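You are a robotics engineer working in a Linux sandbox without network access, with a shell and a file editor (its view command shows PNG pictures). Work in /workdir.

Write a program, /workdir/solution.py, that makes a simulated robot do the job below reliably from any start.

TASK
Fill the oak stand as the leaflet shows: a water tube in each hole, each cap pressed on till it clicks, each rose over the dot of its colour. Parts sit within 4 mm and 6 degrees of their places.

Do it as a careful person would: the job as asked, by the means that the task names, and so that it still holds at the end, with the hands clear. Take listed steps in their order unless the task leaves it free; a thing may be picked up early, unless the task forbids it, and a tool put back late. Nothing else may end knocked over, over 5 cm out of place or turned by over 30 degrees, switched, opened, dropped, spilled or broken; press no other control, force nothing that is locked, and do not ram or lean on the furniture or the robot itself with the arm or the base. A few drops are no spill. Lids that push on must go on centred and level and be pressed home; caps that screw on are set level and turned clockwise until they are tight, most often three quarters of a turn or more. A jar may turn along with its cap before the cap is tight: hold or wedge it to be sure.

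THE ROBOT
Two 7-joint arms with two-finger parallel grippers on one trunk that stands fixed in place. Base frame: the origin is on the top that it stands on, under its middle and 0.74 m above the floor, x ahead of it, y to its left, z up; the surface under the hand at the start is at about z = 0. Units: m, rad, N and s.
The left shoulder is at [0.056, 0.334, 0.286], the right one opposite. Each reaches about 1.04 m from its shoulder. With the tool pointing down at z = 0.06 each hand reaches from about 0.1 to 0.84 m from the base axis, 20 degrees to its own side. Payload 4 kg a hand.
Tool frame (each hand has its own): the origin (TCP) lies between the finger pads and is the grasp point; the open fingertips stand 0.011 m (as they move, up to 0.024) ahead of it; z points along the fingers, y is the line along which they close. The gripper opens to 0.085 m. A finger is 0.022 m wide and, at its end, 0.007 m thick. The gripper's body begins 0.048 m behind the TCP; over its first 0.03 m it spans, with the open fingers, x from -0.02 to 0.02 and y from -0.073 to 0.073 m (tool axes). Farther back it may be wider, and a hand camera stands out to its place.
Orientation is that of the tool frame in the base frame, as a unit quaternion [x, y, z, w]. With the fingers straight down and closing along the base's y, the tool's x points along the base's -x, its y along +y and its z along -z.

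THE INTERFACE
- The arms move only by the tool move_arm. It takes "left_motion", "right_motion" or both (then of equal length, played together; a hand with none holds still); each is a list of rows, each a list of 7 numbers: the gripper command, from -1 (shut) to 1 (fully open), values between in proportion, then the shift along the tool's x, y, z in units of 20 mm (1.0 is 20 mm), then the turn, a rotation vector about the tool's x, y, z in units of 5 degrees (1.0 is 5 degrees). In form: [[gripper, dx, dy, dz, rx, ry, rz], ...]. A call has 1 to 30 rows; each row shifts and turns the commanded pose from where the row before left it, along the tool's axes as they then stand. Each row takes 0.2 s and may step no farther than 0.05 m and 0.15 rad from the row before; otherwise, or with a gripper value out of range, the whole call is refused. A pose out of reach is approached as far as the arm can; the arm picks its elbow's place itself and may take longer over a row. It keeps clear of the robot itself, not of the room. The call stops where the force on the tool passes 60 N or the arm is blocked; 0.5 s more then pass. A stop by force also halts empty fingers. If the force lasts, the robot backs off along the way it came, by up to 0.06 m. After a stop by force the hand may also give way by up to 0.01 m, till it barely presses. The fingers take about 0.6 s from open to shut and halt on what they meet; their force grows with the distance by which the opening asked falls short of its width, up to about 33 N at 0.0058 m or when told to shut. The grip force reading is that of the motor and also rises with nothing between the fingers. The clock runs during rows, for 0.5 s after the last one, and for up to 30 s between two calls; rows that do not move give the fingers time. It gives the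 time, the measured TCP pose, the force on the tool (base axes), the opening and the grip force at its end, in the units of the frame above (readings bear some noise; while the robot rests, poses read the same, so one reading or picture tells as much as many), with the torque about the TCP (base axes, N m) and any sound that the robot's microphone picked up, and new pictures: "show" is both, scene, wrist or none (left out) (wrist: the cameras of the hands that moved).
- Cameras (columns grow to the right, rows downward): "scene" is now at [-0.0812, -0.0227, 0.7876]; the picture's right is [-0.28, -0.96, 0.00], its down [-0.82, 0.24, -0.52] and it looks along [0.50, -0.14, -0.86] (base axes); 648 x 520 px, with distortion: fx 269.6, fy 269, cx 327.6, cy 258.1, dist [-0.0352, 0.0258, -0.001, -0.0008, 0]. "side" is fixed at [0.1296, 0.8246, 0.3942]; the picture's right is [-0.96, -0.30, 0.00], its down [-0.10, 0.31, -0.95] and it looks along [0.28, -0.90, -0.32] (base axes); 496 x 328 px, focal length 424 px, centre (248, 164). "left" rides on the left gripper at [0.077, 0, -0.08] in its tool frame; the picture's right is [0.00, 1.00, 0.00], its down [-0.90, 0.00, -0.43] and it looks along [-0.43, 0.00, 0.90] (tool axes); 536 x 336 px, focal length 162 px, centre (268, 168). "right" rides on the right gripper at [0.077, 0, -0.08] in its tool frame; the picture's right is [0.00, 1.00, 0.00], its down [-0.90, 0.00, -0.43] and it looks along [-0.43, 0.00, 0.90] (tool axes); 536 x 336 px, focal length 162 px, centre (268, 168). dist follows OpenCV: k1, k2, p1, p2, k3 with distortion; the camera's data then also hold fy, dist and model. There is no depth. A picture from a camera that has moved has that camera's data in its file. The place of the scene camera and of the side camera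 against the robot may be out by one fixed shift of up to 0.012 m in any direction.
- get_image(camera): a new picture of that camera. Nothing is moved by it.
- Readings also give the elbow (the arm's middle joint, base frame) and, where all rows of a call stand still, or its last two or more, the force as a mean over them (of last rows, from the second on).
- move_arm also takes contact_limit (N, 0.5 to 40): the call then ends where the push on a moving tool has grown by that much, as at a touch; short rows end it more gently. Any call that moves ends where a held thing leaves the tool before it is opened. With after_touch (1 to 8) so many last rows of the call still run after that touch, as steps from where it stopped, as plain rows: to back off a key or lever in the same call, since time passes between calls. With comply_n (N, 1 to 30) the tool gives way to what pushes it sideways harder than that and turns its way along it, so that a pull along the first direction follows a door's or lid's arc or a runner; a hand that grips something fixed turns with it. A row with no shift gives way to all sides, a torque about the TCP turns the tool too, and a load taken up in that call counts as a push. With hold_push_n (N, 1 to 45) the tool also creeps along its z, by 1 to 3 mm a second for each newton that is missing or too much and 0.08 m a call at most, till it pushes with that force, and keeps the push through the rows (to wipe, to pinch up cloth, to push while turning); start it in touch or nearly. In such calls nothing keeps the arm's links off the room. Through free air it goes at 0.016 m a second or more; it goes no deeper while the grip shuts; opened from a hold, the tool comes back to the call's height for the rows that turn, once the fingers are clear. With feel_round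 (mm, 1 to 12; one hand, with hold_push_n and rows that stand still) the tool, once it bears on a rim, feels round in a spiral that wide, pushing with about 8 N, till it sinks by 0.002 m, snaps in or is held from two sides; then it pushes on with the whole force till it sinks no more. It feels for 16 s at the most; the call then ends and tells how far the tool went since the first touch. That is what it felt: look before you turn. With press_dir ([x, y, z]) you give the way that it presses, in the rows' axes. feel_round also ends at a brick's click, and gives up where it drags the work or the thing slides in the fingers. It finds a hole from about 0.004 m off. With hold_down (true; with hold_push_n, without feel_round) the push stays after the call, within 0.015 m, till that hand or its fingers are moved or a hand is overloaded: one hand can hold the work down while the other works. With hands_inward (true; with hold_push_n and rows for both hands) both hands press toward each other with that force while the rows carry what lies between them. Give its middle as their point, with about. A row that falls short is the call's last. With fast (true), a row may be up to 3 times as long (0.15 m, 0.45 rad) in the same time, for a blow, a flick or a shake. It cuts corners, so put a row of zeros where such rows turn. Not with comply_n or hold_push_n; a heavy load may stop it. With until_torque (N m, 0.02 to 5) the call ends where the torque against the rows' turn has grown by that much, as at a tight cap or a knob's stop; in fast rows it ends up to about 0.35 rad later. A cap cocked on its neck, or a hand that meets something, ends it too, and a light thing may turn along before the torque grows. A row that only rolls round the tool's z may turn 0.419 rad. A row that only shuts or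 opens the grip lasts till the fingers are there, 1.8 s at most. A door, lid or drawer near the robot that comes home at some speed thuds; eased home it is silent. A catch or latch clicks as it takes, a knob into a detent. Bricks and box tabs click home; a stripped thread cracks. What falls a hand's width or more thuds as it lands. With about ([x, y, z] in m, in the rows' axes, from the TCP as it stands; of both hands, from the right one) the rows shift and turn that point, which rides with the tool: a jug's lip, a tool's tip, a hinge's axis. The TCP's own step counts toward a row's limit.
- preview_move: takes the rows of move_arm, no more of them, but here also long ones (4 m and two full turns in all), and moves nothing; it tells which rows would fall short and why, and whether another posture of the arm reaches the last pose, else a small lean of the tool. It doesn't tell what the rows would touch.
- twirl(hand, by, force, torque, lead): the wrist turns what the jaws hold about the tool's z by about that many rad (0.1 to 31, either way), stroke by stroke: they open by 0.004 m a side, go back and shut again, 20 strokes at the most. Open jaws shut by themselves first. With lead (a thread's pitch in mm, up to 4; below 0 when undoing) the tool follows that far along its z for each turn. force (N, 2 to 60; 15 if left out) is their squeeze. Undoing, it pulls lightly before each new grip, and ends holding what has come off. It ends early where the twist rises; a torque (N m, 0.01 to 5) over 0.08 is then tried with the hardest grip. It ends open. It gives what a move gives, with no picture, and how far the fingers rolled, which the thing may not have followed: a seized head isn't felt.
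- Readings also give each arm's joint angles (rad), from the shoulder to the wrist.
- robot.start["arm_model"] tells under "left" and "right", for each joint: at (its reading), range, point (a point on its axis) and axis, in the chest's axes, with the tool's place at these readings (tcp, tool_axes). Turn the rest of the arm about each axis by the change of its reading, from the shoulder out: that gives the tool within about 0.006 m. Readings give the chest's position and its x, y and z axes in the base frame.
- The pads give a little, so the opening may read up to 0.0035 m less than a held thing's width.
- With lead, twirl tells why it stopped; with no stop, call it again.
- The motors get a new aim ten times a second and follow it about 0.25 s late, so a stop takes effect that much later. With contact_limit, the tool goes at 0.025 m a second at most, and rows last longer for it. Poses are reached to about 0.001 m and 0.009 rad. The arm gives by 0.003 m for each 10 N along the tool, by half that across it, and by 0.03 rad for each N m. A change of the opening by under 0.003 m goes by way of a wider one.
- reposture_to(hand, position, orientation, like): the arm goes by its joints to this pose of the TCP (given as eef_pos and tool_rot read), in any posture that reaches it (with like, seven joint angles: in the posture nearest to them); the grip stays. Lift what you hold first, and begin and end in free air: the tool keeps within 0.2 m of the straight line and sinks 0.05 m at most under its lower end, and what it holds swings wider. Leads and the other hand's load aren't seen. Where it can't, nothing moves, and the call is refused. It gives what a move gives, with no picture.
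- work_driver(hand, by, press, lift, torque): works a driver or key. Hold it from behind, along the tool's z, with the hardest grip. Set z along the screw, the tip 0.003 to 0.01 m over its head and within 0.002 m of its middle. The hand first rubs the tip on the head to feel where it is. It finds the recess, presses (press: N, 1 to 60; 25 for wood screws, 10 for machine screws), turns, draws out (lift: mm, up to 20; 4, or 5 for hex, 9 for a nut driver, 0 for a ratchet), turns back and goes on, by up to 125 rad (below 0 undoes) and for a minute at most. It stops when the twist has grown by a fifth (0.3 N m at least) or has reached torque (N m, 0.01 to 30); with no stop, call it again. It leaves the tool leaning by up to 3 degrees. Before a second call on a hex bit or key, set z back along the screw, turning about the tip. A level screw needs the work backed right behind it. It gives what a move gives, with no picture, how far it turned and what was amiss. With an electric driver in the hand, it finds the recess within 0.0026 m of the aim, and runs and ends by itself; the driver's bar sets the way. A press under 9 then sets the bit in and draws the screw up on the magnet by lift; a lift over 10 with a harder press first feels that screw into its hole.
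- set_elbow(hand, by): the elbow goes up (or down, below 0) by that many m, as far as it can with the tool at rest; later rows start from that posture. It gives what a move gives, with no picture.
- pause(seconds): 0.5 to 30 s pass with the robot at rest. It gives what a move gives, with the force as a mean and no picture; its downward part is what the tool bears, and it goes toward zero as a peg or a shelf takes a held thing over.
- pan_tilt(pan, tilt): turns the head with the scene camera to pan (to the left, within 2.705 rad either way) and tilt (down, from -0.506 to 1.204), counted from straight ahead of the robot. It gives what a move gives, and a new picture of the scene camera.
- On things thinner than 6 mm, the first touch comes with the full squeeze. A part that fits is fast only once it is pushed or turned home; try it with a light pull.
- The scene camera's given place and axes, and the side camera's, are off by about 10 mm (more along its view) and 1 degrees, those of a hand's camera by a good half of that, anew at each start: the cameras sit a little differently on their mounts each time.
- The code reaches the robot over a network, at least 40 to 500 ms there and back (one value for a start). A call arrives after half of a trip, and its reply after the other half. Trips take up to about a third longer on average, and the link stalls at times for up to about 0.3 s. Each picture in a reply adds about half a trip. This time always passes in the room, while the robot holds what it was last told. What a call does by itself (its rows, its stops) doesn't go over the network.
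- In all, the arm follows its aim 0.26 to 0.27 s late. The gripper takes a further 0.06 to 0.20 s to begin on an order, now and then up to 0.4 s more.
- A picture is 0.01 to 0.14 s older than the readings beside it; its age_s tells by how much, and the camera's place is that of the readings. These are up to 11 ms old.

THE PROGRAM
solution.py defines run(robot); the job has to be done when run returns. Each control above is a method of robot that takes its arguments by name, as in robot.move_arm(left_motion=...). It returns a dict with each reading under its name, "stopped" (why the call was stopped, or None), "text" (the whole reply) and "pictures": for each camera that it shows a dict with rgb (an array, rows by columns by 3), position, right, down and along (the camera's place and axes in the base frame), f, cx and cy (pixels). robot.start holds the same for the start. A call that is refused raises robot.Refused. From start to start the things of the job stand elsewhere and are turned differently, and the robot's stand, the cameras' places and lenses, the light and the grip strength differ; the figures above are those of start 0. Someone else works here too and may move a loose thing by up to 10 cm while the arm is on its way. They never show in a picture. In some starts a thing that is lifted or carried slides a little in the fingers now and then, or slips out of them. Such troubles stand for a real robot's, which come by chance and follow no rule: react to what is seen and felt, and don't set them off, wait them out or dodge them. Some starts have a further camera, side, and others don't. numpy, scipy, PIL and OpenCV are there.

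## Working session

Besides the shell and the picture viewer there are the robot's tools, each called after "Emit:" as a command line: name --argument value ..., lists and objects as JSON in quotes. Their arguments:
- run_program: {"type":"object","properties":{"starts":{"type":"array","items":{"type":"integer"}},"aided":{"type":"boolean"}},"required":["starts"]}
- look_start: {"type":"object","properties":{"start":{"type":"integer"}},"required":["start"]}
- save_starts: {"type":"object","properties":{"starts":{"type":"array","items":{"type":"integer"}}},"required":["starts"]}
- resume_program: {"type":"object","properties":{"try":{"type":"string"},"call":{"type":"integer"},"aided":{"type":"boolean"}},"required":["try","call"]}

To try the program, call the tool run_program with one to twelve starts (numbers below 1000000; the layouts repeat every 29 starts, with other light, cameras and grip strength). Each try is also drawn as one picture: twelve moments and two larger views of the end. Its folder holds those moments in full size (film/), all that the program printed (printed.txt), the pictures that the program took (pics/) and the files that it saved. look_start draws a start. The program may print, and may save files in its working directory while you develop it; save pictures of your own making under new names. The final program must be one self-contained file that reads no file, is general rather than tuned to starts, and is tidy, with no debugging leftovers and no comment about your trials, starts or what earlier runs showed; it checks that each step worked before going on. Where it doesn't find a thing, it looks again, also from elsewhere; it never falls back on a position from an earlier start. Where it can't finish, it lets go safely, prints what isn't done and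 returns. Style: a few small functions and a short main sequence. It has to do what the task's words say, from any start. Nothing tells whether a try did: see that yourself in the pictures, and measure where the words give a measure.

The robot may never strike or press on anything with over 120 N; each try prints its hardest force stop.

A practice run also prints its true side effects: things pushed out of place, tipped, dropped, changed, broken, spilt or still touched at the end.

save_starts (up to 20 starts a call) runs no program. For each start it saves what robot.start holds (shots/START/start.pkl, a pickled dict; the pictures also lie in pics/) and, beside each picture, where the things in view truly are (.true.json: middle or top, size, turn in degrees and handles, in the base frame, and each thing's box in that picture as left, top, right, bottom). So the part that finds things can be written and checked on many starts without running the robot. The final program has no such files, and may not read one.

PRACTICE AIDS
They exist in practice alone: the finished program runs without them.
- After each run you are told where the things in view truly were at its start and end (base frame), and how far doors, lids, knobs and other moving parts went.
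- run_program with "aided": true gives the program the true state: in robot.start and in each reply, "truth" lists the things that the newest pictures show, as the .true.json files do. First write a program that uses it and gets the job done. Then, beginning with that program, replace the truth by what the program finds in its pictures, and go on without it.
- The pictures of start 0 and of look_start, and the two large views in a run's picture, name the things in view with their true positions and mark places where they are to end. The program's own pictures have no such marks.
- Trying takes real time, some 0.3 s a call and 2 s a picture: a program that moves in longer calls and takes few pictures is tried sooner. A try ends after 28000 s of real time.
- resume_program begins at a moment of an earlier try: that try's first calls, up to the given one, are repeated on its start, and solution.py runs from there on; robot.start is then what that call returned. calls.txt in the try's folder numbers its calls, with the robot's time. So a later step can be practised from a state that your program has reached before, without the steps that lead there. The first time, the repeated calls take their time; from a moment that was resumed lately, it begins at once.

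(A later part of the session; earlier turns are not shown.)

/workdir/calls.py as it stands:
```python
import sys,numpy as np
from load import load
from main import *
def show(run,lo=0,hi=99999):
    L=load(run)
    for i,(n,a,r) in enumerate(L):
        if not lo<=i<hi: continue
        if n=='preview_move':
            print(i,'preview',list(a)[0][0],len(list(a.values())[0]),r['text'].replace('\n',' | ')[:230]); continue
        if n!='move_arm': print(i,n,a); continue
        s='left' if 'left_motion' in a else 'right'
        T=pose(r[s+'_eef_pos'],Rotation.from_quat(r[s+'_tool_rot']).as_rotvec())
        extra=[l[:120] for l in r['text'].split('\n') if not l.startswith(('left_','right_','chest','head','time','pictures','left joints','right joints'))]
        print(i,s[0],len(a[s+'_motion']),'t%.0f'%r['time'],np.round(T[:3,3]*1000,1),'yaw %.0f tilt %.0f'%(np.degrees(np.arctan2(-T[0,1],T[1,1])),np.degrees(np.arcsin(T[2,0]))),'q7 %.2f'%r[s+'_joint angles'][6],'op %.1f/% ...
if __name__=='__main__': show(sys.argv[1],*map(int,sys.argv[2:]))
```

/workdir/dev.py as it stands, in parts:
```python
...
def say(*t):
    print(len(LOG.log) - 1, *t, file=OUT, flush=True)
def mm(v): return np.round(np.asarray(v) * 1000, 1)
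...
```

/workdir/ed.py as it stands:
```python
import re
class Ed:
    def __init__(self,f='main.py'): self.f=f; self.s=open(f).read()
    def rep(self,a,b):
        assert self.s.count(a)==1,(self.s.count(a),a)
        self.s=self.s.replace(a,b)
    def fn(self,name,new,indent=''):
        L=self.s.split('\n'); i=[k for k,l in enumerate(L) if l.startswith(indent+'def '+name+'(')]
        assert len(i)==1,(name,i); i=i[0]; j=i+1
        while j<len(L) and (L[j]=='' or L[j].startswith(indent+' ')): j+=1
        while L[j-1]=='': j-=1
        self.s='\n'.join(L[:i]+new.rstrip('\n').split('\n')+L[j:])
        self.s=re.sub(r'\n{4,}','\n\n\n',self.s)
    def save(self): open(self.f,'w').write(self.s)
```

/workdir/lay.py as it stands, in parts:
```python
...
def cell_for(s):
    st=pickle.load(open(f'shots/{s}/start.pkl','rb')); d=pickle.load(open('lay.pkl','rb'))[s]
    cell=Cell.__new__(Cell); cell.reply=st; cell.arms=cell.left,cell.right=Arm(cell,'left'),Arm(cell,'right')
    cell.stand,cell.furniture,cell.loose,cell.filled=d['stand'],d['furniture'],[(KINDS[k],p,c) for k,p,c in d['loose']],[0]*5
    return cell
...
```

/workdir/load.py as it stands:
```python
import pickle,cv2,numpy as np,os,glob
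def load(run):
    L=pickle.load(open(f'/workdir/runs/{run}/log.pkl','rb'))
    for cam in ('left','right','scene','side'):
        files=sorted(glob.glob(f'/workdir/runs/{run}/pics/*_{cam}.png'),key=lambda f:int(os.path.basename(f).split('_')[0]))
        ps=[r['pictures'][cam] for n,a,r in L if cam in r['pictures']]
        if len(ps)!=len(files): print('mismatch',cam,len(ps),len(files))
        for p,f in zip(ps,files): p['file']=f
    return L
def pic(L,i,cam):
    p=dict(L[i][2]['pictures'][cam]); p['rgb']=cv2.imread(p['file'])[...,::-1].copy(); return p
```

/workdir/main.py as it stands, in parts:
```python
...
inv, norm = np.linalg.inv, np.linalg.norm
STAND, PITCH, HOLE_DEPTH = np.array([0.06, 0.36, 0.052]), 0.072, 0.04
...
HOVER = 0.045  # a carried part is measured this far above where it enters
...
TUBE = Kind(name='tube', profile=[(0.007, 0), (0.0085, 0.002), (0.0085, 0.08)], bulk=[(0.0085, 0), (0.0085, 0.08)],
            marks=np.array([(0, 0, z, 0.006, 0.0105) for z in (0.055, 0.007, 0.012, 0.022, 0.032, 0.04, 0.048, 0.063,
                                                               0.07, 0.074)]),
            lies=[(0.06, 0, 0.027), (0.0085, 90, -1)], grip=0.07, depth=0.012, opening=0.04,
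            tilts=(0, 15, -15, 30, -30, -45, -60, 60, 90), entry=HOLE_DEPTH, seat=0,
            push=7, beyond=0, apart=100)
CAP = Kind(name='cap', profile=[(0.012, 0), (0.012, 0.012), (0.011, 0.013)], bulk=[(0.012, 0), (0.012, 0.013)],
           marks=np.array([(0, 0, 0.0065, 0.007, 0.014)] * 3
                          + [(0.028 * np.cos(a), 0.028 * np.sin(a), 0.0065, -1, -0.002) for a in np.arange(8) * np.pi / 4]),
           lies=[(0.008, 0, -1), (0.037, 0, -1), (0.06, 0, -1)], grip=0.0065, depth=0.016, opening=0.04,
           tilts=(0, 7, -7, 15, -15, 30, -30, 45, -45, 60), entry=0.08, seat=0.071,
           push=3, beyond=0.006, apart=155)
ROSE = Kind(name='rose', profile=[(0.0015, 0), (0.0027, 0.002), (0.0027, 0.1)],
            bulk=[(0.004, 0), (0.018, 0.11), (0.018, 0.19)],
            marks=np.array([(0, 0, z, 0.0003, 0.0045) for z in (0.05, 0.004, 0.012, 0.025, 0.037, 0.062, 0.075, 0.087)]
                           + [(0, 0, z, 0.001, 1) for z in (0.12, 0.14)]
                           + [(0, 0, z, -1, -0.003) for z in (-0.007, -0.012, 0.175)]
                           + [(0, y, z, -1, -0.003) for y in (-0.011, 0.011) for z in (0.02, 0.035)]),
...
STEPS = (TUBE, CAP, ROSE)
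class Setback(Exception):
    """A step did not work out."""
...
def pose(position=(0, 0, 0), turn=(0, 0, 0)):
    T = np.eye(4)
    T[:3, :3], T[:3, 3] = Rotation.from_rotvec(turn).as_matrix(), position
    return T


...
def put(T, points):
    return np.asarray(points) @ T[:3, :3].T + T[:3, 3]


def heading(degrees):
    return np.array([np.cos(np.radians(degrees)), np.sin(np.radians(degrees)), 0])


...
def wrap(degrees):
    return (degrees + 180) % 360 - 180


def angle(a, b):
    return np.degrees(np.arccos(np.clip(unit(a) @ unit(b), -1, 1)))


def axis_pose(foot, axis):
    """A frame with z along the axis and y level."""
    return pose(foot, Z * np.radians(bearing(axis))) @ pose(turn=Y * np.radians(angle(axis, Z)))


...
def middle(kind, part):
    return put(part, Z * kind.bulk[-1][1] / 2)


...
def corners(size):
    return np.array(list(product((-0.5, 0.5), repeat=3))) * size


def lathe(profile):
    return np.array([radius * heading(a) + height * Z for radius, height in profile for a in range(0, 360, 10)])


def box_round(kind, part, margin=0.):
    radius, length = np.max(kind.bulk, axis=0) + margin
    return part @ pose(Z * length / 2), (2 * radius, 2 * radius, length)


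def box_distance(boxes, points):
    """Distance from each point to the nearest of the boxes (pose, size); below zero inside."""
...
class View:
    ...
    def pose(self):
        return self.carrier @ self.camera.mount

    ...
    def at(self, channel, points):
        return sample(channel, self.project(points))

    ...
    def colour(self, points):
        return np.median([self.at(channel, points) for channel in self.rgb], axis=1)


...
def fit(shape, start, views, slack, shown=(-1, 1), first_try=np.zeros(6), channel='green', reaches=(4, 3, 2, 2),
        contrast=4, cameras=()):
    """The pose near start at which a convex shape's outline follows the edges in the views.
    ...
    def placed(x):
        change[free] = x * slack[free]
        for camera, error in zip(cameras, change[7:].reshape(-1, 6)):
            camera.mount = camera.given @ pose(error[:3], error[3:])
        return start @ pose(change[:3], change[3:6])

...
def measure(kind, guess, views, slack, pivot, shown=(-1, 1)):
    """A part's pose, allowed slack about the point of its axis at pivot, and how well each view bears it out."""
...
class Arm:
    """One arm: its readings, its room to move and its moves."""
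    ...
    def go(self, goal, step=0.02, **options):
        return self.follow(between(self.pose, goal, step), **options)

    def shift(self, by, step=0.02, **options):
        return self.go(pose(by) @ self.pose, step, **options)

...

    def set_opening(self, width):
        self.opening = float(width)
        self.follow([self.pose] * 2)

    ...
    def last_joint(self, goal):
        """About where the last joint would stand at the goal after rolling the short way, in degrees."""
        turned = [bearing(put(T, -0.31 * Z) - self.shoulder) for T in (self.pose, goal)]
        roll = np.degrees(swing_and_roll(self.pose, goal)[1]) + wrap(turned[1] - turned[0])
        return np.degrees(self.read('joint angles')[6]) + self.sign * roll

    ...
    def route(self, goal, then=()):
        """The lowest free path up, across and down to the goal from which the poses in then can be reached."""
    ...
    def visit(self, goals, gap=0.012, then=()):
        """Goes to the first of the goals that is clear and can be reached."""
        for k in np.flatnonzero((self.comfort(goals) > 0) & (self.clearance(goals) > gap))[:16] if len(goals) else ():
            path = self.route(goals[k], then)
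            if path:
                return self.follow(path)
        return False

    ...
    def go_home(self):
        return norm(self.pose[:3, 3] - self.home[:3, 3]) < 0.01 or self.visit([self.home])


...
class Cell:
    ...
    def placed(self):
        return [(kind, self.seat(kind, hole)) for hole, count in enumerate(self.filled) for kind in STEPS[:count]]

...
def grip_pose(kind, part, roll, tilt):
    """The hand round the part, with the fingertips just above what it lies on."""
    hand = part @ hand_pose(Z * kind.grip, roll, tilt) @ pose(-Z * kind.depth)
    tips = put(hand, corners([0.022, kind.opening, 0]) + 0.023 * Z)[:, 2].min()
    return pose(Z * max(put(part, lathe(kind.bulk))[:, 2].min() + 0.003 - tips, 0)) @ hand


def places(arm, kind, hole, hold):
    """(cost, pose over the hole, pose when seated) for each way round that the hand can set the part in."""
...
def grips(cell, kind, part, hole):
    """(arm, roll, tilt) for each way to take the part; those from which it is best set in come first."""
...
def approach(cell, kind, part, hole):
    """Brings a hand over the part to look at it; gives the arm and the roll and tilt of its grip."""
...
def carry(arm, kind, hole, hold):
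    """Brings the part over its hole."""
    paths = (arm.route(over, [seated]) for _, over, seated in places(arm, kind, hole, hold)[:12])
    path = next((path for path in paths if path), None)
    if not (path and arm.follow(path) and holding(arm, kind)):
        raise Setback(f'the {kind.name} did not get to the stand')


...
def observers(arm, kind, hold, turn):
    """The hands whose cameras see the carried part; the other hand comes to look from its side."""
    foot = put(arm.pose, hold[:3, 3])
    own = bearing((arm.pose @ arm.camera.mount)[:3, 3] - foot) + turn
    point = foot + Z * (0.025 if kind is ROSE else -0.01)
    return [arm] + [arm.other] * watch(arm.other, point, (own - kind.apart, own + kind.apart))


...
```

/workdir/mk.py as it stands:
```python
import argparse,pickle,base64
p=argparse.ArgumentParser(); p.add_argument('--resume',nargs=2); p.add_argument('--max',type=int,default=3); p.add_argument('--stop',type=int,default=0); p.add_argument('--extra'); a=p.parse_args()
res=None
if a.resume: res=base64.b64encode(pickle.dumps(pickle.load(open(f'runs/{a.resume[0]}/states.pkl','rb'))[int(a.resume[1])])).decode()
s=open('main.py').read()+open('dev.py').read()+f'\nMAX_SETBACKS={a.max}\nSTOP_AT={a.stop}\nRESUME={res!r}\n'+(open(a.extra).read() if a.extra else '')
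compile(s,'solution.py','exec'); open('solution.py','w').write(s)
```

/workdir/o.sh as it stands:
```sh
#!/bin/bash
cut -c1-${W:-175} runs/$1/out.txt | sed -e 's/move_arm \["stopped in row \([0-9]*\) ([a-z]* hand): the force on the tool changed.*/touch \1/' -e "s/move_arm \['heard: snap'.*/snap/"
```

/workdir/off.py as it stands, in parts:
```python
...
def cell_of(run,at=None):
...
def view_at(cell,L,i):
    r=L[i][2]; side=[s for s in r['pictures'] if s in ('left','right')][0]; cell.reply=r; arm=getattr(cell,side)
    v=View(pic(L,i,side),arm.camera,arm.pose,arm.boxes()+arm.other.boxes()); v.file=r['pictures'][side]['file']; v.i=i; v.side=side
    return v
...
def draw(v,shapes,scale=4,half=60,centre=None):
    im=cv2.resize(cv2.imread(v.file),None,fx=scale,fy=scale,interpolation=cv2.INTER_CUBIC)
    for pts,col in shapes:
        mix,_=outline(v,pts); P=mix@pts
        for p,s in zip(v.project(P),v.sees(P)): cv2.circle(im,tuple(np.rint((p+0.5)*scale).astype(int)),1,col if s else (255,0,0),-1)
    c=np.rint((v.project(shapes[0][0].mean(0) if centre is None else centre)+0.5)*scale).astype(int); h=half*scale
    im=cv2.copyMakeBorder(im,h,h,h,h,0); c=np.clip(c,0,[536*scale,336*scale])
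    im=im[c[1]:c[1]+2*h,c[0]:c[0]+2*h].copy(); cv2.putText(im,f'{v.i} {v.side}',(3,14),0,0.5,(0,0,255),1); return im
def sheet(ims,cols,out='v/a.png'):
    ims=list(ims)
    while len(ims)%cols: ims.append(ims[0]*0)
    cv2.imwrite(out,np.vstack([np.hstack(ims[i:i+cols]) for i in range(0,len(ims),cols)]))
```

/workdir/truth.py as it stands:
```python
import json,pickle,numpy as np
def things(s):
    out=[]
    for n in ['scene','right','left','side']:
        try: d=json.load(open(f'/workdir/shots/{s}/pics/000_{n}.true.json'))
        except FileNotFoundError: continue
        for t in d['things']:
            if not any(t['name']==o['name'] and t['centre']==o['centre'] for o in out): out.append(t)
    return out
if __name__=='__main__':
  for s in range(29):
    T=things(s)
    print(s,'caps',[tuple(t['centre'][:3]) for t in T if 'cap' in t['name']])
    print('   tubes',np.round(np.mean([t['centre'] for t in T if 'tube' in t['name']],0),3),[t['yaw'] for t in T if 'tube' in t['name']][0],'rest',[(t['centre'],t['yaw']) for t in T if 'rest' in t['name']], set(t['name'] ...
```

```bash
cd /workdir && cat > feas2.py <<'E'
from lay import *
import sys,main
def follow(self,path,**k):
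    T=path[-1]; r=dict(self.cell.reply); q=list(r[self.side+'_joint angles']); q[6]=np.radians(wrap(self.last_joint(T)))
    r[self.side+'_eef_pos']=T[:3,3]; r[self.side+'_tool_rot']=Rotation.from_matrix(T[:3,:3]).as_quat(); r[self.side+'_opening']=self.opening; r[self.side+'_joint angles']=q
    self.cell.reply=r; return True
Arm.follow=follow; Arm.can_follow=lambda s,p:True
Arm.park=lambda s: follow(s,[s.home]) if s.go_home() else (NOTE.append('nohome-'+s.side),follow(s,[s.home]))
main.holding=lambda a,k:True
for s in map(int,sys.argv[1:]) if sys.argv[1:] else range(29):
    cell=cell_for(s); NOTE=[]; cell.attempt=0; cell.loose.sort(key=lambda x:-x[1][1,3])
    for a in cell.arms: follow(a,[a.home])
    for step,kind in enumerate(STEPS):
        items=[x for x in cell.loose if x[0] is kind]
        if kind is ROSE: items.sort(key=lambda x:x[2])
        for hole,it in enumerate(items):
            cell.tried=[]; cell.loose=[x for x in cell.loose if x is not it]; part=it[1]; tag=f'{kind.name}{hole}{np.rint(middle(kind,part)[:2]*1000).astype(int).tolist()}'
            try:
                G=grips(cell,kind,part,hole)
                arm,roll,tilt=approach(cell,kind,part,hole); tag+=f'{arm.side[0]}({roll},{tilt})'
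                if G.index((arm,roll,tilt))>3: NOTE.append(tag+f' option {G.index((arm,roll,tilt))}')
                eye=(arm.pose@arm.camera.mount)[:3,3]; el=angle(eye-middle(kind,part),Z)
                if kind is CAP and el>20: NOTE.append(tag+f' oblique {el:.0f}')
                arm.opening=kind.opening; hand=grip_pose(kind,part,roll,tilt)
                if not arm.visit([pose(Z*r)@hand for r in (0.035,0.06)],-0.003): raise Setback('near')
                hold=inv(hand)@part; arm.load=[(kind,hold)]; follow(arm,[pose(Z*0.06)@hand])
                carry(arm,kind,hole,hold)
                if len(observers(arm,kind,hold,0))<2: NOTE.append(tag+' no observer')
                follow(arm,[pose(Z*(0.05-HOVER-kind.entry+kind.seat))@arm.pose])
            except Setback as e: NOTE.append(f'{tag} !!{e}')
            for a in cell.arms: a.load=[]; a.opening=0.085
            cell.filled[hole]+=1
    print(s,np.rint(cell.stand[:2,3]*1000).astype(int),'; '.join(NOTE),flush=True)
E
(time python3 feas2.py $(seq 0 14) > f1.txt 2>&1 &) ; time python3 feas2.py $(seq 15 28) > f2.txt 2>&1; sleep 20; cat f1.txt f2.txt
```

```text
0 [216 -78] 
1 [219  18] 
2 [265 -32] 
3 [268 -25] 
4 [215 -82] 
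5 [265 -32] 
6 [ 209 -129] 
7 [ 267 -132] 
8 [108 -78] cap0[63, 401]l(270,-45) oblique 46; nohome-left
9 [ 166 -129] 
10 [ 215 -130] 
11 [ 266 -128] 
12 [ 266 -131] 
13 [269 -31] 
15 [269  20] 
16 [ 213 -131] 
17 [ 265 -132] 
18 [ 266 -130] 
19 [213 -33] cap4[535, -148]l(30,0) oblique 23
20 [ 167 -181] 
21 [110 -72] 
22 [ 264 -176] 
23 [266 -32] 
24 [268 -32] 
25 [ 265 -129] 
26 [ 166 -178] 
27 [267 -82] 
28 [ 265 -129] 
real	4m19.726s
user	4m14.979s
sys	0m0.179s
```

```bash
cd /workdir && for r in runs/03[1678]*; do echo "== $r $(grep -a 'picked 2' $r/out.txt | head -1 | awk '{print $4}')"; grep -a -E "PICK rose|closed" $r/out.txt | awk '/PICK/{printf "%s %s%s | ", $4,$6,$7} /closed/{print $3,$4,$5}'; done
```

```text
== runs/031_start22 
== runs/031_start9 42.3
== runs/036_start16 34.7
0 (0,-90) | 38.4 42.5 12.6
1 (0,-90) | 36.1 40.2 12.9
2 (0,-90) | 36.1 39.9 12.2
3 (350,-75) | 36.1 39.6 9.5
4 (0,-90) | 32.3 34.9 7.4
== runs/036_start21 37.1
0 (355,-90) | 38.5 41.2 11.7
1 (0,-90) | 36.2 39.1 13.9
2 (0,-90) | 36.2 38.2 8.3
3 (355,-90) | 36.2 39.2 9.7
4 (0,-90) | 32.4 34.7 7.5
== runs/036_start26 39.7
== runs/036_start8 22.8
0 (0,-90) | 37.6 42.9 12.2
1 (10,-75) | 35.3 38.8 9.1
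2 (0,-90) | 35.3 39.4 10.1
3 (355,-90) | 35.3 39.3 10.0
35.3 37.3 5.5
4 (0,-90) | 31.5 34.7 8.3
== runs/037_start2 34.9
0 (0,-90) | 38.4 42.2 11.5
38.4 42.0 10.2
1 (0,-90) | 36.1 40.1 9.9
1 (0,-90) | 36.1 38.9 7.3
1 (0,-75) | 36.1 40.6 9.8
2 (0,-90) | 36.1 39.5 8.2
34.6 38.0 7.9
34.6 37.9 8.3
34.6 37.8 7.8
3 (355,-90) | 36.1 39.7 9.2
3 (10,-90) | 3 (10,-75) | 3 (10,-90) | 3 (10,-105) | 3 (10,-75) | 3 (350,-105) | == runs/037_start9 42.0
== runs/038_start26 40.5
0 (0,-90) | 38.6 42.4 14.4
1 (5,-90) | 36.3 39.8 11.6
36.3 39.5 10.2
2 (0,-90) | 36.3 39.1 12.4
3 (350,-75) | 36.3 39.3 7.9
4 (0,-90) | 32.5 35.0 8.3
== runs/038_start3 33.8
0 (0,-90) | 38.4 43.0 10.2
38.4 42.8 10.1
1 (0,-90) | 36.1 40.3 10.2
2 (0,-90) | 36.1 39.7 9.2
36.1 38.4 6.1
3 (355,-90) | 36.1 40.0 7.9
4 (0,-90) | 32.3 35.3 6.7
== runs/038_start8 22.8
== runs/038_start9 41.9
0 (355,-90) | 38.7 42.5 14.3
1 (0,-90) | 36.4 40.3 14.8
2 (0,-90) | 36.4 39.6 10.6
3 (350,-90) | 36.4 39.8 9.5
4 (0,-90) | 32.6 35.2 7.5
```

```bash
cd /workdir && grep -ah " STAND " runs/03[678]*/out.txt | cut -d' ' -f7- | sed 's/.*@[-0-9]* //' 
```

```text
[[0.07, -0.02, -0.05], [0.5, 0.31, -0.81], [0.73, -0.06, -0.68], [0.81, -0.48, -0.33], [-0.01, -0.7, 0.71]]
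[[0.04, 0.02, -0.06], [0.49, 0.32, -0.81], [0.73, -0.04, -0.69], [0.81, -0.48, -0.33], [0.02, -0.72, 0.69]]
[[0.08, -0.03, -0.05], [0.51, 0.3, -0.81], [0.74, -0.06, -0.68], [0.81, -0.47, -0.34], [-0.04, -0.68, 0.73]]
[[0.0, 0.02, -0.02], [0.48, 0.33, -0.81], [0.71, -0.01, -0.7], [0.81, -0.49, -0.32], [-0.08, -0.66, 0.74]]
[[0.07, -0.02, -0.05], [0.5, 0.3, -0.81], [0.72, -0.03, -0.69], [0.81, -0.49, -0.32], [0.01, -0.71, 0.7]]
[[-0.03, 0.03, 0.01], [0.51, 0.3, -0.81], [0.74, -0.06, -0.67], [0.81, -0.48, -0.34], [-0.08, -0.67, 0.74]]
[[0.08, -0.03, -0.06], [0.5, 0.3, -0.81], [0.73, -0.05, -0.68], [0.81, -0.47, -0.34], [-0.03, -0.69, 0.72]]
[[0.01, -0.02, 0.01], [0.48, 0.34, -0.81], [0.72, -0.02, -0.7], [0.81, -0.48, -0.33], [0.02, -0.72, 0.7]]
[[0.0, 0.02, -0.02], [0.48, 0.33, -0.81], [0.71, -0.01, -0.7], [0.81, -0.49, -0.32], [-0.07, -0.67, 0.74]]
[[-0.03, 0.02, 0.01], [0.51, 0.29, -0.81], [0.74, -0.07, -0.67], [0.81, -0.48, -0.33], [-0.08, -0.66, 0.74]]
```

```bash
cd /workdir && cat > e6.py <<'E'
from ed import Ed
e=Ed()
e.rep('''ROSE_SQUEEZE = 10  # N; twice as much crushes a rose
''','''ROSE_SQUEEZE = 10  # N; twice as much crushes a rose
HEAD_WIDTHS = {(0, 0, 0): 0.0406, (0.5, 0.3, -0.8): 0.0384, (0.8, -0.3, -0.5): 0.0378, (0, -0.7, 0.7): 0.0338}  # by hue
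''')
e.rep('''    white, purple = norm(cell.dots[hole]) < 0.5, cell.dots[hole][2] > 0.3
    width = 0.0401 if white else 0.034 if purple else 0.0378
''','''    width = HEAD_WIDTHS[min(HEAD_WIDTHS, key=lambda colour: norm(cell.dots[hole] - colour))]
''')
e.fn('look_again','''def on_its_side(cap, views):
    """(pose, shares) for each way round that the cap could lie on its side at its spot, marked down a little."""
    centre, shape = middle(CAP, cap) + 0.0055 * Z, lathe(CAP.profile) - Z * CAP.grip
    fits = (fit(shape, axis_pose(centre, heading(yaw)), views, (0.0005, 0.004, 0.004, 0.3, 0, 0))
            for yaw in range(0, 180, 30))
    return [(T @ pose(-Z * CAP.grip), shares - 0.1) for T, shares in fits]


def look_again(cell, kind, part, views):
    """The pose of a loose part from one or two close views; a Setback if it is not there."""
    on_rest = kind is ROSE and abs(angle(part[:3, 2], Z) - kind.lies[0][1]) < 1 and cell.attempt < 2
    deep = len(views) > 1 and kind.name != 'cap' and not on_rest
    if part[2, 2] > 0.7:
        slack, covered = (0.005, 0.005, 0.0015 * deep, 0, 0, 0), kind.lies[0][2]
    else:
        slack, covered = (0.004 * deep, 0.005, 0.008, 0.06, 0.04 * deep, 0), -1
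    results = [measure(kind, part, views, slack, kind.marks[0, 2], (covered, 0.095))]
    if kind is CAP and len(views) == 1:
        results += on_its_side(results[0][0], views)
    found, shares = max(results, key=lambda result: result[1].sum())
    if shares[-1] < 0.55 or box_distance([box_round(*item, 0.002) for item in cell.placed()], middle(kind, found)) < 0:
        cell.vain.append((kind, put(part, kind.marks[0, :3])))
        raise Setback(f'the {kind.name} is not where it was seen')
    return found
''')
e.save()
E
python3 e6.py && awk 'length>120{print FILENAME":"FNR": "length}' main.py; python3 -m pyflakes main.py 2>&1 | head; cp main.py old/main_039.py
```

```text
main.py:39: 124
main.py:618: 121
main.py:672: 128
main.py:717: 122
main.py:805: 126
main.py:914: 122
main.py:988: 123
python3.13: No module named pyflakes
```

```bash
cd /workdir && cat > e7.py <<'E'
from ed import Ed
e=Ed()
e.rep('''           marks=np.array([(0, 0, 0.0065, 0.007, 0.014)] * 3
                          + [(0.028 * np.cos(a), 0.028 * np.sin(a), 0.0065, -1, -0.002) for a in np.arange(8) * np.pi / 4]),
''','''           marks=np.array([(0, 0, 0.0065, 0.007, 0.014)] * 3 + [(0.028 * np.cos(a), 0.028 * np.sin(a), 0.0065, -1, -0.002)
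                                                                for a in np.arange(8) * np.pi / 4]),
'''.replace("* 3 + [(0.028 * np.cos(a), 0.028 * np.sin(a), 0.0065, -1, -0.002)\n                                                                for","* 3\n                          + [(0.028 * np.cos(a), 0.028 * np.sin(a), 0.0065, -1, -0.002)\n                             for"))
e.rep('''    finger += [(0, w + 0.007, tip - 0.034, 0.012), (0, w + 0.017, tip - 0.051, 0.014), (0, w / 2 + 0.034, -0.054, 0.015),
               (0, w / 5 + 0.047, -0.074, 0.015), (0, w / 2 + 0.008, -0.055, 0.02)]
''','''    finger += [(0, w + 0.007, tip - 0.034, 0.012), (0, w + 0.017, tip - 0.051, 0.014)]
    finger += [(0, w / 2 + 0.034, -0.054, 0.015), (0, w / 5 + 0.047, -0.074, 0.015), (0, w / 2 + 0.008, -0.055, 0.02)]
''')
e.rep('''        for ahead, aside, height, yaw, tilt in ((0.14, 0.42, 0.25, 70, 20), (0.24, 0.22, 0.3, 25, 0), (0.03, 0.1, 0.24, 0, 25)):
''','''        for ahead, aside, height, yaw, tilt in ((0.14, 0.42, 0.25, 70, 20), (0.24, 0.22, 0.3, 25, 0),
                                                (0.03, 0.1, 0.24, 0, 25)):
''')
e.rep('''    cell.stand, shares = fit(corners(STAND) - Z * STAND[2] / 2, cell.stand, views, (0.02, 0.02, 0, 0, 0, 0.1), (-1e-4, 1),
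                             channel='wood', reaches=(12, 8, 5, 3, 2, 2), contrast=12,
''','''    cell.stand, shares = fit(corners(STAND) - Z * STAND[2] / 2, cell.stand, views, (0.02, 0.02, 0, 0, 0, 0.1),
                             (-1e-4, 1), channel='wood', reaches=(12, 8, 5, 3, 2, 2), contrast=12,
''')
e.rep('''    return np.median(view.at(view.rgb[1], put(face, solid))) / np.median(view.at(view.rgb[1], put(face, lathe([(inner, 0)]))))
''','''    return view.colour(put(face, solid))[1] / view.colour(put(face, lathe([(inner, 0)])))[1]
''')
e.rep('''    """Tips a cap that lies on its side or upside down over, a quarter turn at a time, or first moves it into the open."""''',
'''    """Turns a cap that is on its side or upside down by quarter turns; where that needs room it is moved first."""''')
e.rep('''        return fit(lathe(CAP.profile), seat, views, (0.003, 0.003, 0.002, 0.03, 0.03, 0), (0.002, 1), reaches=(6, 4, 2, 2))
''','''        return fit(lathe(CAP.profile), seat, views, (0.003, 0.003, 0.002, 0.03, 0.03, 0), (0.002, 1),
                   reaches=(6, 4, 2, 2))
''')
e.save()
E
python3 e7.py && awk 'length>120{print FILENAME":"FNR": "length}' main.py; sed -n 36,44p main.py
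cat > drop.py <<'E'

DROPS = {('tube', 1): 0.5, ('tube', 3): 0.15, ('cap', 0): 0.4, ('cap', 2): 0.6, ('rose', 1): 0.3, ('rose', 3): 0.6}
_carry = carry
def carry(arm, kind, hole, hold):
    share = DROPS.pop((kind.name, hole), None)
    if share is None: return _carry(arm, kind, hole, hold)
    paths = (arm.route(over, [seated]) for _, over, seated in places(arm, kind, hole, hold)[:12])
    path = next((path for path in paths if path), None)
    k = max(int(len(path) * share), 1)
    arm.follow(path[:k])
    if kind is not ROSE and hole < 2:
        arm.go(arm.pose @ pose(turn=Y * (0.35 if arm.pose[2, 0] < 0 else -0.35)))
        arm.opening = 0.06; arm.follow([arm.pose] * 2)
    else:
        arm.opening = 0.06; arm.follow(path[k:k + 2] or [arm.pose] * 2)
    say('DROPPED', mm(arm.pose[:3, 3]))
    raise Setback('dropped on purpose')

TIPS = {2: 0.021, 4: -0.021}
_release = release
def release(arm, kind, hole, hold):
    _release(arm, kind, hole, hold)
    if kind is ROSE and hole in TIPS:
        by = arm.pose[:3, 1] * TIPS.pop(hole)
        arm.shift(by, 0.003); arm.shift(-by, 0.003); say('TIPPED')
    if kind is CAP and hole == 4: arm.cell.clicked = False
E
python3 mk.py --max 22 --extra drop.py
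```

```text
            push=7, beyond=0, apart=100)
CAP = Kind(name='cap', profile=[(0.012, 0), (0.012, 0.012), (0.011, 0.013)], bulk=[(0.012, 0), (0.012, 0.013)],
           marks=np.array([(0, 0, 0.0065, 0.007, 0.014)] * 3
                          + [(0.028 * np.cos(a), 0.028 * np.sin(a), 0.0065, -1, -0.002)
                             for a in np.arange(8) * np.pi / 4]),
           lies=[(0.008, 0, -1), (0.037, 0, -1), (0.06, 0, -1)], grip=0.0065, depth=0.016, opening=0.04,
           tilts=(0, 7, -7, 15, -15, 30, -30, 45, -45, 60), entry=0.08, seat=0.071,
           push=3, beyond=0.006, apart=155)
ROSE = Kind(name='rose', profile=[(0.0015, 0), (0.0027, 0.002), (0.0027, 0.1)],
```

Emit:
run_program --starts '[8,4]' --aided true

```text
start 8: the program ran to its end; ended at 2341 s after 1048 calls; force stops 0; side effects: none; picture: runs/039_start8/film.png
truly, at the start (base frame, m): water tube middle [0.175, 0.329, 0.045], turned -96.0 degrees; single rose middle [0.343, -0.382, 0.027], turned -95.0 degrees; water tube middle [0.169, 0.274, 0.045], turned -96.0 degrees; single rose middle [0.364, -0.157, 0.026], turned -88.0 degrees; water tube middle [0.164, 0.218, 0.045], turned -96.0 degrees; single rose middle [0.336, -0.456, 0.027], turned -94.0 degrees; water tube middle [0.228, 0.296, 0.045], turned -96.0 degrees; single rose middle [0.357, -0.237, 0.027], turned -97.0 degrees; water tube middle [0.222, 0.24, 0.045], turned -96.0 degrees; single rose middle [0.35, -0.309, 0.029], turned -92.0 degrees; pierced cap middle [0.012, 0.138, 0.007], turned 14.0 degrees; pierced cap middle [0.324, 0.245, 0.007], turned 130.0 degrees; pierced cap middle [0.284, 0.186, 0.007], turned -14.0 degrees; pierced cap middle [0.063, 0.401, 0.007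], turned -88.0 degrees; pierced cap middle [0.317, 0.299, 0.007], turned -24.0 degrees; leaflet middle [0.467, 0.116, 0.133], turned -90.0 degrees
truly, at the end (base frame, m): water tube middle [0.116, 0.064, 0.052], turned -66.0 degrees; single rose middle [0.343, -0.382, 0.027], turned -95.0 degrees; water tube middle [0.116, -0.007, 0.052], turned -96.0 degrees; single rose middle [0.364, -0.157, 0.026], turned -88.0 degrees; water tube middle [0.231, 0.145, 0.008], turned 89.0 degrees; single rose middle [0.336, -0.456, 0.027], turned -94.0 degrees; water tube middle [0.269, 0.162, 0.008], turned -104.0 degrees; single rose middle [0.357, -0.237, 0.027], turned -97.0 degrees; water tube middle [0.115, -0.079, 0.052], turned -97.0 degrees; single rose middle [0.35, -0.309, 0.029], turned -92.0 degrees; pierced cap middle [0.012, 0.138, 0.007], turned 14.0 degrees; pierced cap middle [0.324, 0.245, 0.007], turned 130.0 degrees; pierced cap middle [0.284, 0.186, 0.007], turned -14.0 degrees; pierced cap middle [0.063, 0.401, 0.007], turned -88.0 degrees; pierced cap middle [0.317, 0.299, 0.007], turned -24.0 degrees; cork mat middle [0.25, 0.05, 0.002], turned -90.0 degrees
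hole 2: dropped on purpose
hole 4: dropped on purpose
hole 4: the fingers met something beside the tube
hole 4: the tube cannot be reached
hole 4: the tube cannot be reached
hole 4: the fingers met something beside the tube
hole 4: the fingers met something beside the tube
hole 4: the tube cannot be reached
hole 4: the tube cannot be reached
hole 4: the fingers met something beside the tube
hole 4: the fingers met something beside the tube
hole 4: the tube cannot be reached
hole 4: the tube cannot be reached
hole 4: the fingers met something beside the tube
hole 4: the fingers met something beside the tube
hole 5: the tube cannot be reached
hole 5: the tube cannot be reached
hole 5: the fingers met something beside the tube
hole 5: the tube cannot be reached
hole 5: the tube cannot be reached
hole 5: the tube cannot be reached
hole 5: the fingers met something beside the tube
stopped early

start 4: the program ran to its end; ended at 2184 s after 1108 calls; force stops 0; side effects: none; picture: runs/039_start4/film.png
truly, at the start (base frame, m): water tube middle [0.18, 0.289, 0.045], turned -85.0 degrees; single rose middle [0.389, -0.398, 0.027], turned -83.0 degrees; water tube middle [0.186, 0.233, 0.045], turned -85.0 degrees; single rose middle [0.363, -0.172, 0.026], turned -76.0 degrees; water tube middle [0.191, 0.177, 0.045], turned -85.0 degrees; single rose middle [0.397, -0.471, 0.027], turned -82.0 degrees; water tube middle [0.239, 0.266, 0.045], turned -85.0 degrees; single rose middle [0.373, -0.252, 0.027], turned -85.0 degrees; water tube middle [0.244, 0.21, 0.045], turned -85.0 degrees; single rose middle [0.381, -0.324, 0.029], turned -80.0 degrees; pierced cap middle [0.403, -0.063, 0.007], turned -80.0 degrees; pierced cap middle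 [0.137, -0.054, 0.007], turned -17.0 degrees; pierced cap middle [0.345, -0.085, 0.007], turned 125.0 degrees; pierced cap middle [0.302, 0.056, 0.01], turned -5.0 degrees; pierced cap middle [0.357, 0.303, 0.007], turned -44.0 degrees; leaflet middle [0.577, 0.13, 0.133], turned -90.0 degrees
truly, at the end (base frame, m): water tube middle [0.215, 0.065, 0.052], turned -38.0 degrees; single rose middle [0.389, -0.398, 0.027], turned -83.0 degrees; water tube middle [0.215, -0.079, 0.052], turned -54.0 degrees; single rose middle [0.363, -0.172, 0.026], turned -76.0 degrees; water tube middle [0.216, -0.224, 0.052], turned -68.0 degrees; single rose middle [0.397, -0.471, 0.027], turned -82.0 degrees; water tube middle [0.215, -0.152, 0.052], turned 53.0 degrees; single rose middle [0.373, -0.252, 0.027], turned -85.0 degrees; water tube middle [0.215, -0.007, 0.052], turned -67.0 degrees; single rose middle [0.381, -0.324, 0.029], turned -80.0 degrees; pierced cap middle [0.338, -0.006, 0.015], turned -1.0 degrees; pierced cap middle [0.215, -0.007, 0.09], turned -29.0 degrees; pierced cap middle [0.215, -0.079, 0.09], turned 156.0 degrees; pierced cap middle [0.215, 0.065, 0.09], turned -20.0 degrees; pierced cap middle [0.283, 0.208, 0.011], turned -53.0 degrees; stem rest middle [0.388, -0.324, 0.018], turned -83.0 degrees
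hole 2: dropped on purpose
hole 2: the lying tube cannot be looked at
hole 4: dropped on purpose
hole 1: dropped on purpose
hole 1: the cap cannot be reached
hole 1: the cap is not where it was seen
hole 2: the cap cannot be reached
hole 2: the cap cannot be reached
hole 3: the cap cannot be reached
hole 3: the cap cannot be reached
hole 3: dropped on purpose
hole 3: the cap is not where it was seen
hole 4: the cap cannot be reached
hole 4: the cap cannot be reached
hole 4: the cap had to be turned
hole 4: the cap is not where it was seen
hole 4: the cap cannot be reached
hole 4: the cap cannot be reached
hole 4: the cap is not where it was seen
hole 4: the cap is not where it was seen
hole 4: the cap cannot be reached
hole 4: the cap cannot be reached
stopped early
```

```bash
cd /workdir && W=200 ./o.sh 039_start8 | grep -v -E "watch|seated|STATE" | sed -n '/DROPPED/,$p' | cut -c1-190 | grep -v STOCK | head -90
```

```text
114 DROPPED [316.7 152.4 160.8]
114 SETBACK dropped on purpose
124   measure tube [115.   -7.8  12. ] lean 0.0@-179 moved [ 0. -0.  0.] turned 0.0 [0.] err [ -1.  -71.8   0. ] true tilt 0
124   measure tube [115.   -7.8  12. ] lean 0.0@-179 moved [ 0. -0.  0.] turned 0.0 [0.] err [ -1.  -71.8   0. ] true tilt 0
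124 RECOUNT [1, 0, 0, 0, 0]
148 PICK tube 1 right (0, 30) [167.5 275.    5. ] lean 0.0@0 t=291
149   measure tube [169.1 274.3   5. ] lean 0.0@0 moved [ 1.6 -0.7  0. ] turned 0.0 [1.] err [-0.9  0.3  0. ] true tilt 0
152   measure tube [169.5 273.5   5. ] lean 0.0@0 moved [ 0.5 -0.8 -0. ] turned 0.0 [0.87 1.  ] err [-0.5 -0.5 -0. ] true tilt 0
156   picked 16.7 23.9
158   carried [120.5  -8.7 175.9] cam -180 16.7 22.7 [ 0.5  0.5 -0.7  1.9 -0.2  1.   2.1]
162   measure tube [114.8  -8.9  98.5] lean 1.1@23 moved [-0.8 -0.1  1.9] turned 1.1 [0.93 0.95] err [-0.5 -0.6  1.5] true tilt 0
166     . touch 10
166   push True foot [ -0.5  -0.  -37.9] F [-0.5, -0.6, 0.9]
171   measure tube [115.1  -7.7  12.3] lean 0.4@27 moved [0.2 0.1 0.3] turned 0.4 [1.] err [-0.7 -0.6  0.3] true tilt 0
175 PICK tube 2 right (0, 15) [222.5 237.5   5. ] lean 0.0@0 t=333
176   measure tube [221.4 240.3   5. ] lean 0.0@0 moved [-1.1  2.8  0. ] turned 0.0 [1.] err [-0.6  0.3  0. ] true tilt 0
179   measure tube [221.7 240.1   4.7] lean 0.0@0 moved [ 0.3 -0.2 -0.3] turned 0.0 [1. 1.] err [-0.3  0.1 -0.3] true tilt 0
183   picked 16.6 23.0
185   carried [118.8 -80.8 174.7] cam -180 16.6 22.6 [ 0.5  0.2 -0.7  2.2 -0.1  0.9  2.1]
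189   measure tube [114.5 -81.9  94.5] lean 1.5@42 moved [ 0.7 -0.3  0.5] turned 1.7 [0.66 0.79] err [-0.8 -1.3  0.4] true tilt 0
193   push True foot [  0.   -0.6 -38.9] F [-0.8, 0.1, -0.3]
198   measure tube [115.1 -80.5  12.6] lean 0.7@100 moved [ 0.2 -0.5  0.6] turned 0.7 [1.] err [ 0.  -1.1  0.6] true tilt 0
202 PICK tube 3 left (0, 30) [160.  212.5   5. ] lean 0.0@0 t=377
203   measure tube [164.  217.8   5. ] lean 0.0@0 moved [4.  5.3 0. ] turned 0.0 [1.] err [-0.  -0.2  0. ] true tilt 0
206   measure tube [164.2 217.3   1.9] lean 0.0@0 moved [ 0.2 -0.4 -3.1] turned 0.0 [1. 1.] err [ 0.2 -0.7 -3.1] true tilt 0
210   picked 16.5 22.8
213 DROPPED [197.9 131.1 149.3]
213 SETBACK dropped on purpose
221   measure tube [ 114.8 -151.8   12. ] lean 0.0@-179 moved [ 0. -0.  0.] turned 0.0 [0.] err [ -0.2 -72.8   0. ] true tilt 0
221   measure tube [ 114.7 -152.    12. ] lean 1.2@60 moved [ 0.1  0.1 -0. ] turned 1.2 [0.02] err [  0.1 -72.3  -0. ] true tilt 0
221 RECOUNT [1, 1, 1, 0, 0]
248   measure tube [307.9 153.1   8.5] lean 90.0@167 moved [0.  4.9 1.9] turned 2.7 [0.84] err [-0.   0.4  0.5] true tilt 90
248   look_again [307.9 153.1   8.5] lean 90.0@167 err [-0.   0.4  0.5] true tilt 90
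248   hollow 2.81
250 PICK tube 3 left (0, 90) [230.  171.6   8.5] lean 90.0@-13 t=477
251   measure tube [228.  172.6   8.5] lean 90.0@-14 moved [-0.   0.4 -2.2] turned 0.9 [0.93] err [-2.2  0.7  0.5] true tilt 90
251   look_again [228.  172.6   8.5] lean 90.0@-14 err [-2.2  0.7  0.5] true tilt 90
254   measure tube [227.9 172.6   7.5] lean 88.8@-14 moved [ 0.2 -0.1 -0.1] turned 1.2 [0.95 0.93] err [-2.3  0.8  0.3] true tilt 90
254   look_again [227.9 172.6   7.5] lean 88.8@-14 err [-2.3  0.8  0.3] true tilt 90
256     . touch 6
257 SETBACK the fingers met something beside the tube
282   measure tube [272.7 143.7   8.5] lean 90.0@179 moved [0.  1.1 2.2] turned 7.4 [0.82] err [ 1.7 -0.9  0.5] true tilt 90
282   look_again [272.7 143.7   8.5] lean 90.0@179 err [ 1.7 -0.9  0.5] true tilt 90
282   hollow 6.23
282 SETBACK the tube cannot be reached
290   measure tube [ 114.8 -151.8   12. ] lean 0.0@-179 moved [ 0. -0.  0.] turned 0.0 [0.] err [ -0.2 -72.8   0. ] true tilt 0
290   measure tube [ 114.8 -151.8   12. ] lean 0.0@-179 moved [ 0. -0.  0.] turned 0.0 [0.] err [ -0.2 -72.8   0. ] true tilt 0
290 RECOUNT [1, 1, 1, 0, 0]
317   measure tube [192.4 144.3   8.5] lean 90.0@1 moved [ 0.   8.1 -2.6] turned 1.3 [0.83] err [1.4 0.2 0.5] true tilt 90
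317   look_again [192.4 144.3   8.5] lean 90.0@1 err [1.4 0.2 0.5] true tilt 90
317   hollow 4.64
317 SETBACK the tube cannot be reached
325   measure tube [ 114.8 -151.8   12. ] lean 0.0@-179 moved [ 0. -0.  0.] turned 0.0 [0.] err [ -0.2 -72.8   0. ] true tilt 0
325   measure tube [ 114.8 -151.8   12. ] lean 0.0@-179 moved [ 0. -0.  0.] turned 0.0 [0.] err [ -0.2 -72.8   0. ] true tilt 0
325 RECOUNT [1, 1, 1, 0, 0]
352   measure tube [307.7 153.4   8.5] lean 90.0@167 moved [-0.  4.  0.] turned 1.3 [0.8] err [-0.2  0.7  0.5] true tilt 90
352   look_again [307.7 153.4   8.5] lean 90.0@167 err [-0.2  0.7  0.5] true tilt 90
352   hollow 2.74
356 PICK tube 3 right (0, 90) [229.8 171.9   8.5] lean 90.0@-13 t=736
357   measure tube [228.7 172.    8.5] lean 90.0@-14 moved [-0.   0.9 -1.1] turned 0.8 [0.84] err [-1.5  0.2  0.5] true tilt 90
357   look_again [228.7 172.    8.5] lean 90.0@-14 err [-1.5  0.2  0.5] true tilt 90
360   measure tube [228.4 172.2   7.1] lean 87.2@-14 moved [ 1.3  0.  -0.4] turned 2.8 [0.83 0.93] err [-1.8  0.3  1.1] true tilt 90
360   look_again [228.4 172.2   7.1] lean 87.2@-14 err [-1.8  0.3  1.1] true tilt 90
362     . touch 7
363 SETBACK the fingers met something beside the tube
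373   measure tube [ 114.8 -151.8   12. ] lean 0.0@-179 moved [ 0. -0.  0.] turned 0.0 [0.] err [ -0.2 -72.8   0. ] true tilt 0
373   measure tube [ 114.8 -151.8   12. ] lean 0.0@-179 moved [ 0. -0.  0.] turned 0.0 [0.] err [ -0.2 -72.8   0. ] true tilt 0
373 RECOUNT [1, 1, 1, 0, 0]
400   measure tube [307.6 153.3   8.5] lean 90.0@166 moved [-0.   3.4 -2.4] turned 1.5 [0.84] err [-0.3  0.7  0.5] true tilt 90
400   look_again [307.6 153.3   8.5] lean 90.0@166 err [-0.3  0.7  0.5] true tilt 90
400   hollow 2.47
402 PICK tube 3 left (0, 90) [229.9 172.    8.5] lean 90.0@-14 t=838
403   measure tube [228.5 172.3   8.5] lean 90.0@-14 moved [ 0.   0.5 -1.4] turned 0.5 [0.94] err [-1.7  0.6  0.5] true tilt 90
403   look_again [228.5 172.3   8.5] lean 90.0@-14 err [-1.7  0.6  0.5] true tilt 90
406   measure tube [227.9 172.7   7.1] lean 88.8@-14 moved [-0.3 -0.2 -0.6] turned 1.2 [0.95 0.93] err [-2.3  0.9 -0.1] true tilt 90
406   look_again [227.9 172.7   7.1] lean 88.8@-14 err [-2.3  0.9 -0.1] true tilt 90
408     . touch 6
409 SETBACK the fingers met something beside the tube
417   measure tube [ 114.8 -151.8   12. ] lean 0.0@-179 moved [ 0. -0.  0.] turned 0.0 [0.] err [ -0.2 -72.8   0. ] true tilt 0
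417   measure tube [ 114.7 -152.    12. ] lean 1.4@62 moved [ 0.1  0.2 -0. ] turned 1.4 [0.02] err [  0.1 -72.2  -0. ] true tilt 0
417 RECOUNT [1, 1, 1, 0, 0]
444   measure tube [191.9 144.6   8.5] lean 90.0@-1 moved [0.  4.  1.3] turned 7.1 [0.87] err [ 0.9 -1.   0.5] true tilt 90
444   look_again [191.9 144.6   8.5] lean 90.0@-1 err [ 0.9 -1.   0.5] true tilt 90
444   hollow 6.34
444 SETBACK the tube cannot be reached
452   measure tube [ 114.8 -151.8   12. ] lean 0.0@-179 moved [ 0. -0.  0.] turned 0.0 [0.] err [ -0.2 -72.8   0. ] true tilt 0
452   measure tube [ 114.8 -151.8   12. ] lean 0.0@-179 moved [ 0. -0.  0.] turned 0.0 [0.] err [ -0.2 -72.8   0. ] true tilt 0
452 RECOUNT [1, 1, 1, 0, 0]
479   measure tube [191.9 144.2   8.5] lean 90.0@-1 moved [0.  3.8 1.3] turned 7.3 [0.87] err [ 0.9 -1.2  0.5] true tilt 90
479   look_again [191.9 144.2   8.5] lean 90.0@-1 err [ 0.9 -1.2  0.5] true tilt 90
```

```bash
cd /workdir && python3 calls.py 039_start8 250 258 | cut -c1-200; python3 - <<'E'
from off import *
run='039_start8'; L=load(run); cell=cell_of(run,250)
ims=[]
for i in (251,254):
    v=view_at(cell,L,i); T=axis_pose([0.228,0.1726,0.008],heading(-14))
    blk=put(cell.furniture[0][0],corners(cell.furniture[0][1]))
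    ims.append(draw(v,[(put(T,lathe(TUBE.profile)),(0,255,0)),(blk,(0,0,255))],scale=2,half=150))
sheet(ims,2)
E
```

```text
250 l 12 t477 [258.9 128.6 126. ] yaw 167 tilt -0 q7 -0.65 op 85.1/0.0 F [0.2, 0.5, 0.1]  
251 l 1 t478 [259.  128.3 126.1] yaw 167 tilt -0 q7 -0.65 op 85.1/0.0 F [-0.1, 0.7, 0.0] ['/289_left'] 
252 preview l 5 every row is in reach
253 l 5 t480 [296.4 156.1  62.3] yaw 166 tilt -0 q7 -0.51 op 40.7/0.0 F [0.7, 0.4, -0.1]  
254 l 1 t481 [296.1 156.1  62.6] yaw 166 tilt 0 q7 -0.52 op 40.7/0.1 F [0.3, 0.3, -0.6] ['/292_left'] 
255 l 1 t482 [295.7 155.6  54.6] yaw 166 tilt 1 q7 -0.55 op 40.7/0.0 F [-0.1, -0.1, 0.9]  
256 l 6 t484 [296.2 155.2  35.4] yaw 166 tilt 1 q7 -0.56 op 40.4/0.1 F [0.1, 0.1, 0.4]  ['stopped in row 6 (left hand): the force on the tool changed by as much as was asked; the commanded pose now li
257 l 3 t485 [297.4 154.8  87.6] yaw 166 tilt 1 q7 -0.52 op 40.8/0.0 F [0.6, 0.1, -0.1]  
```

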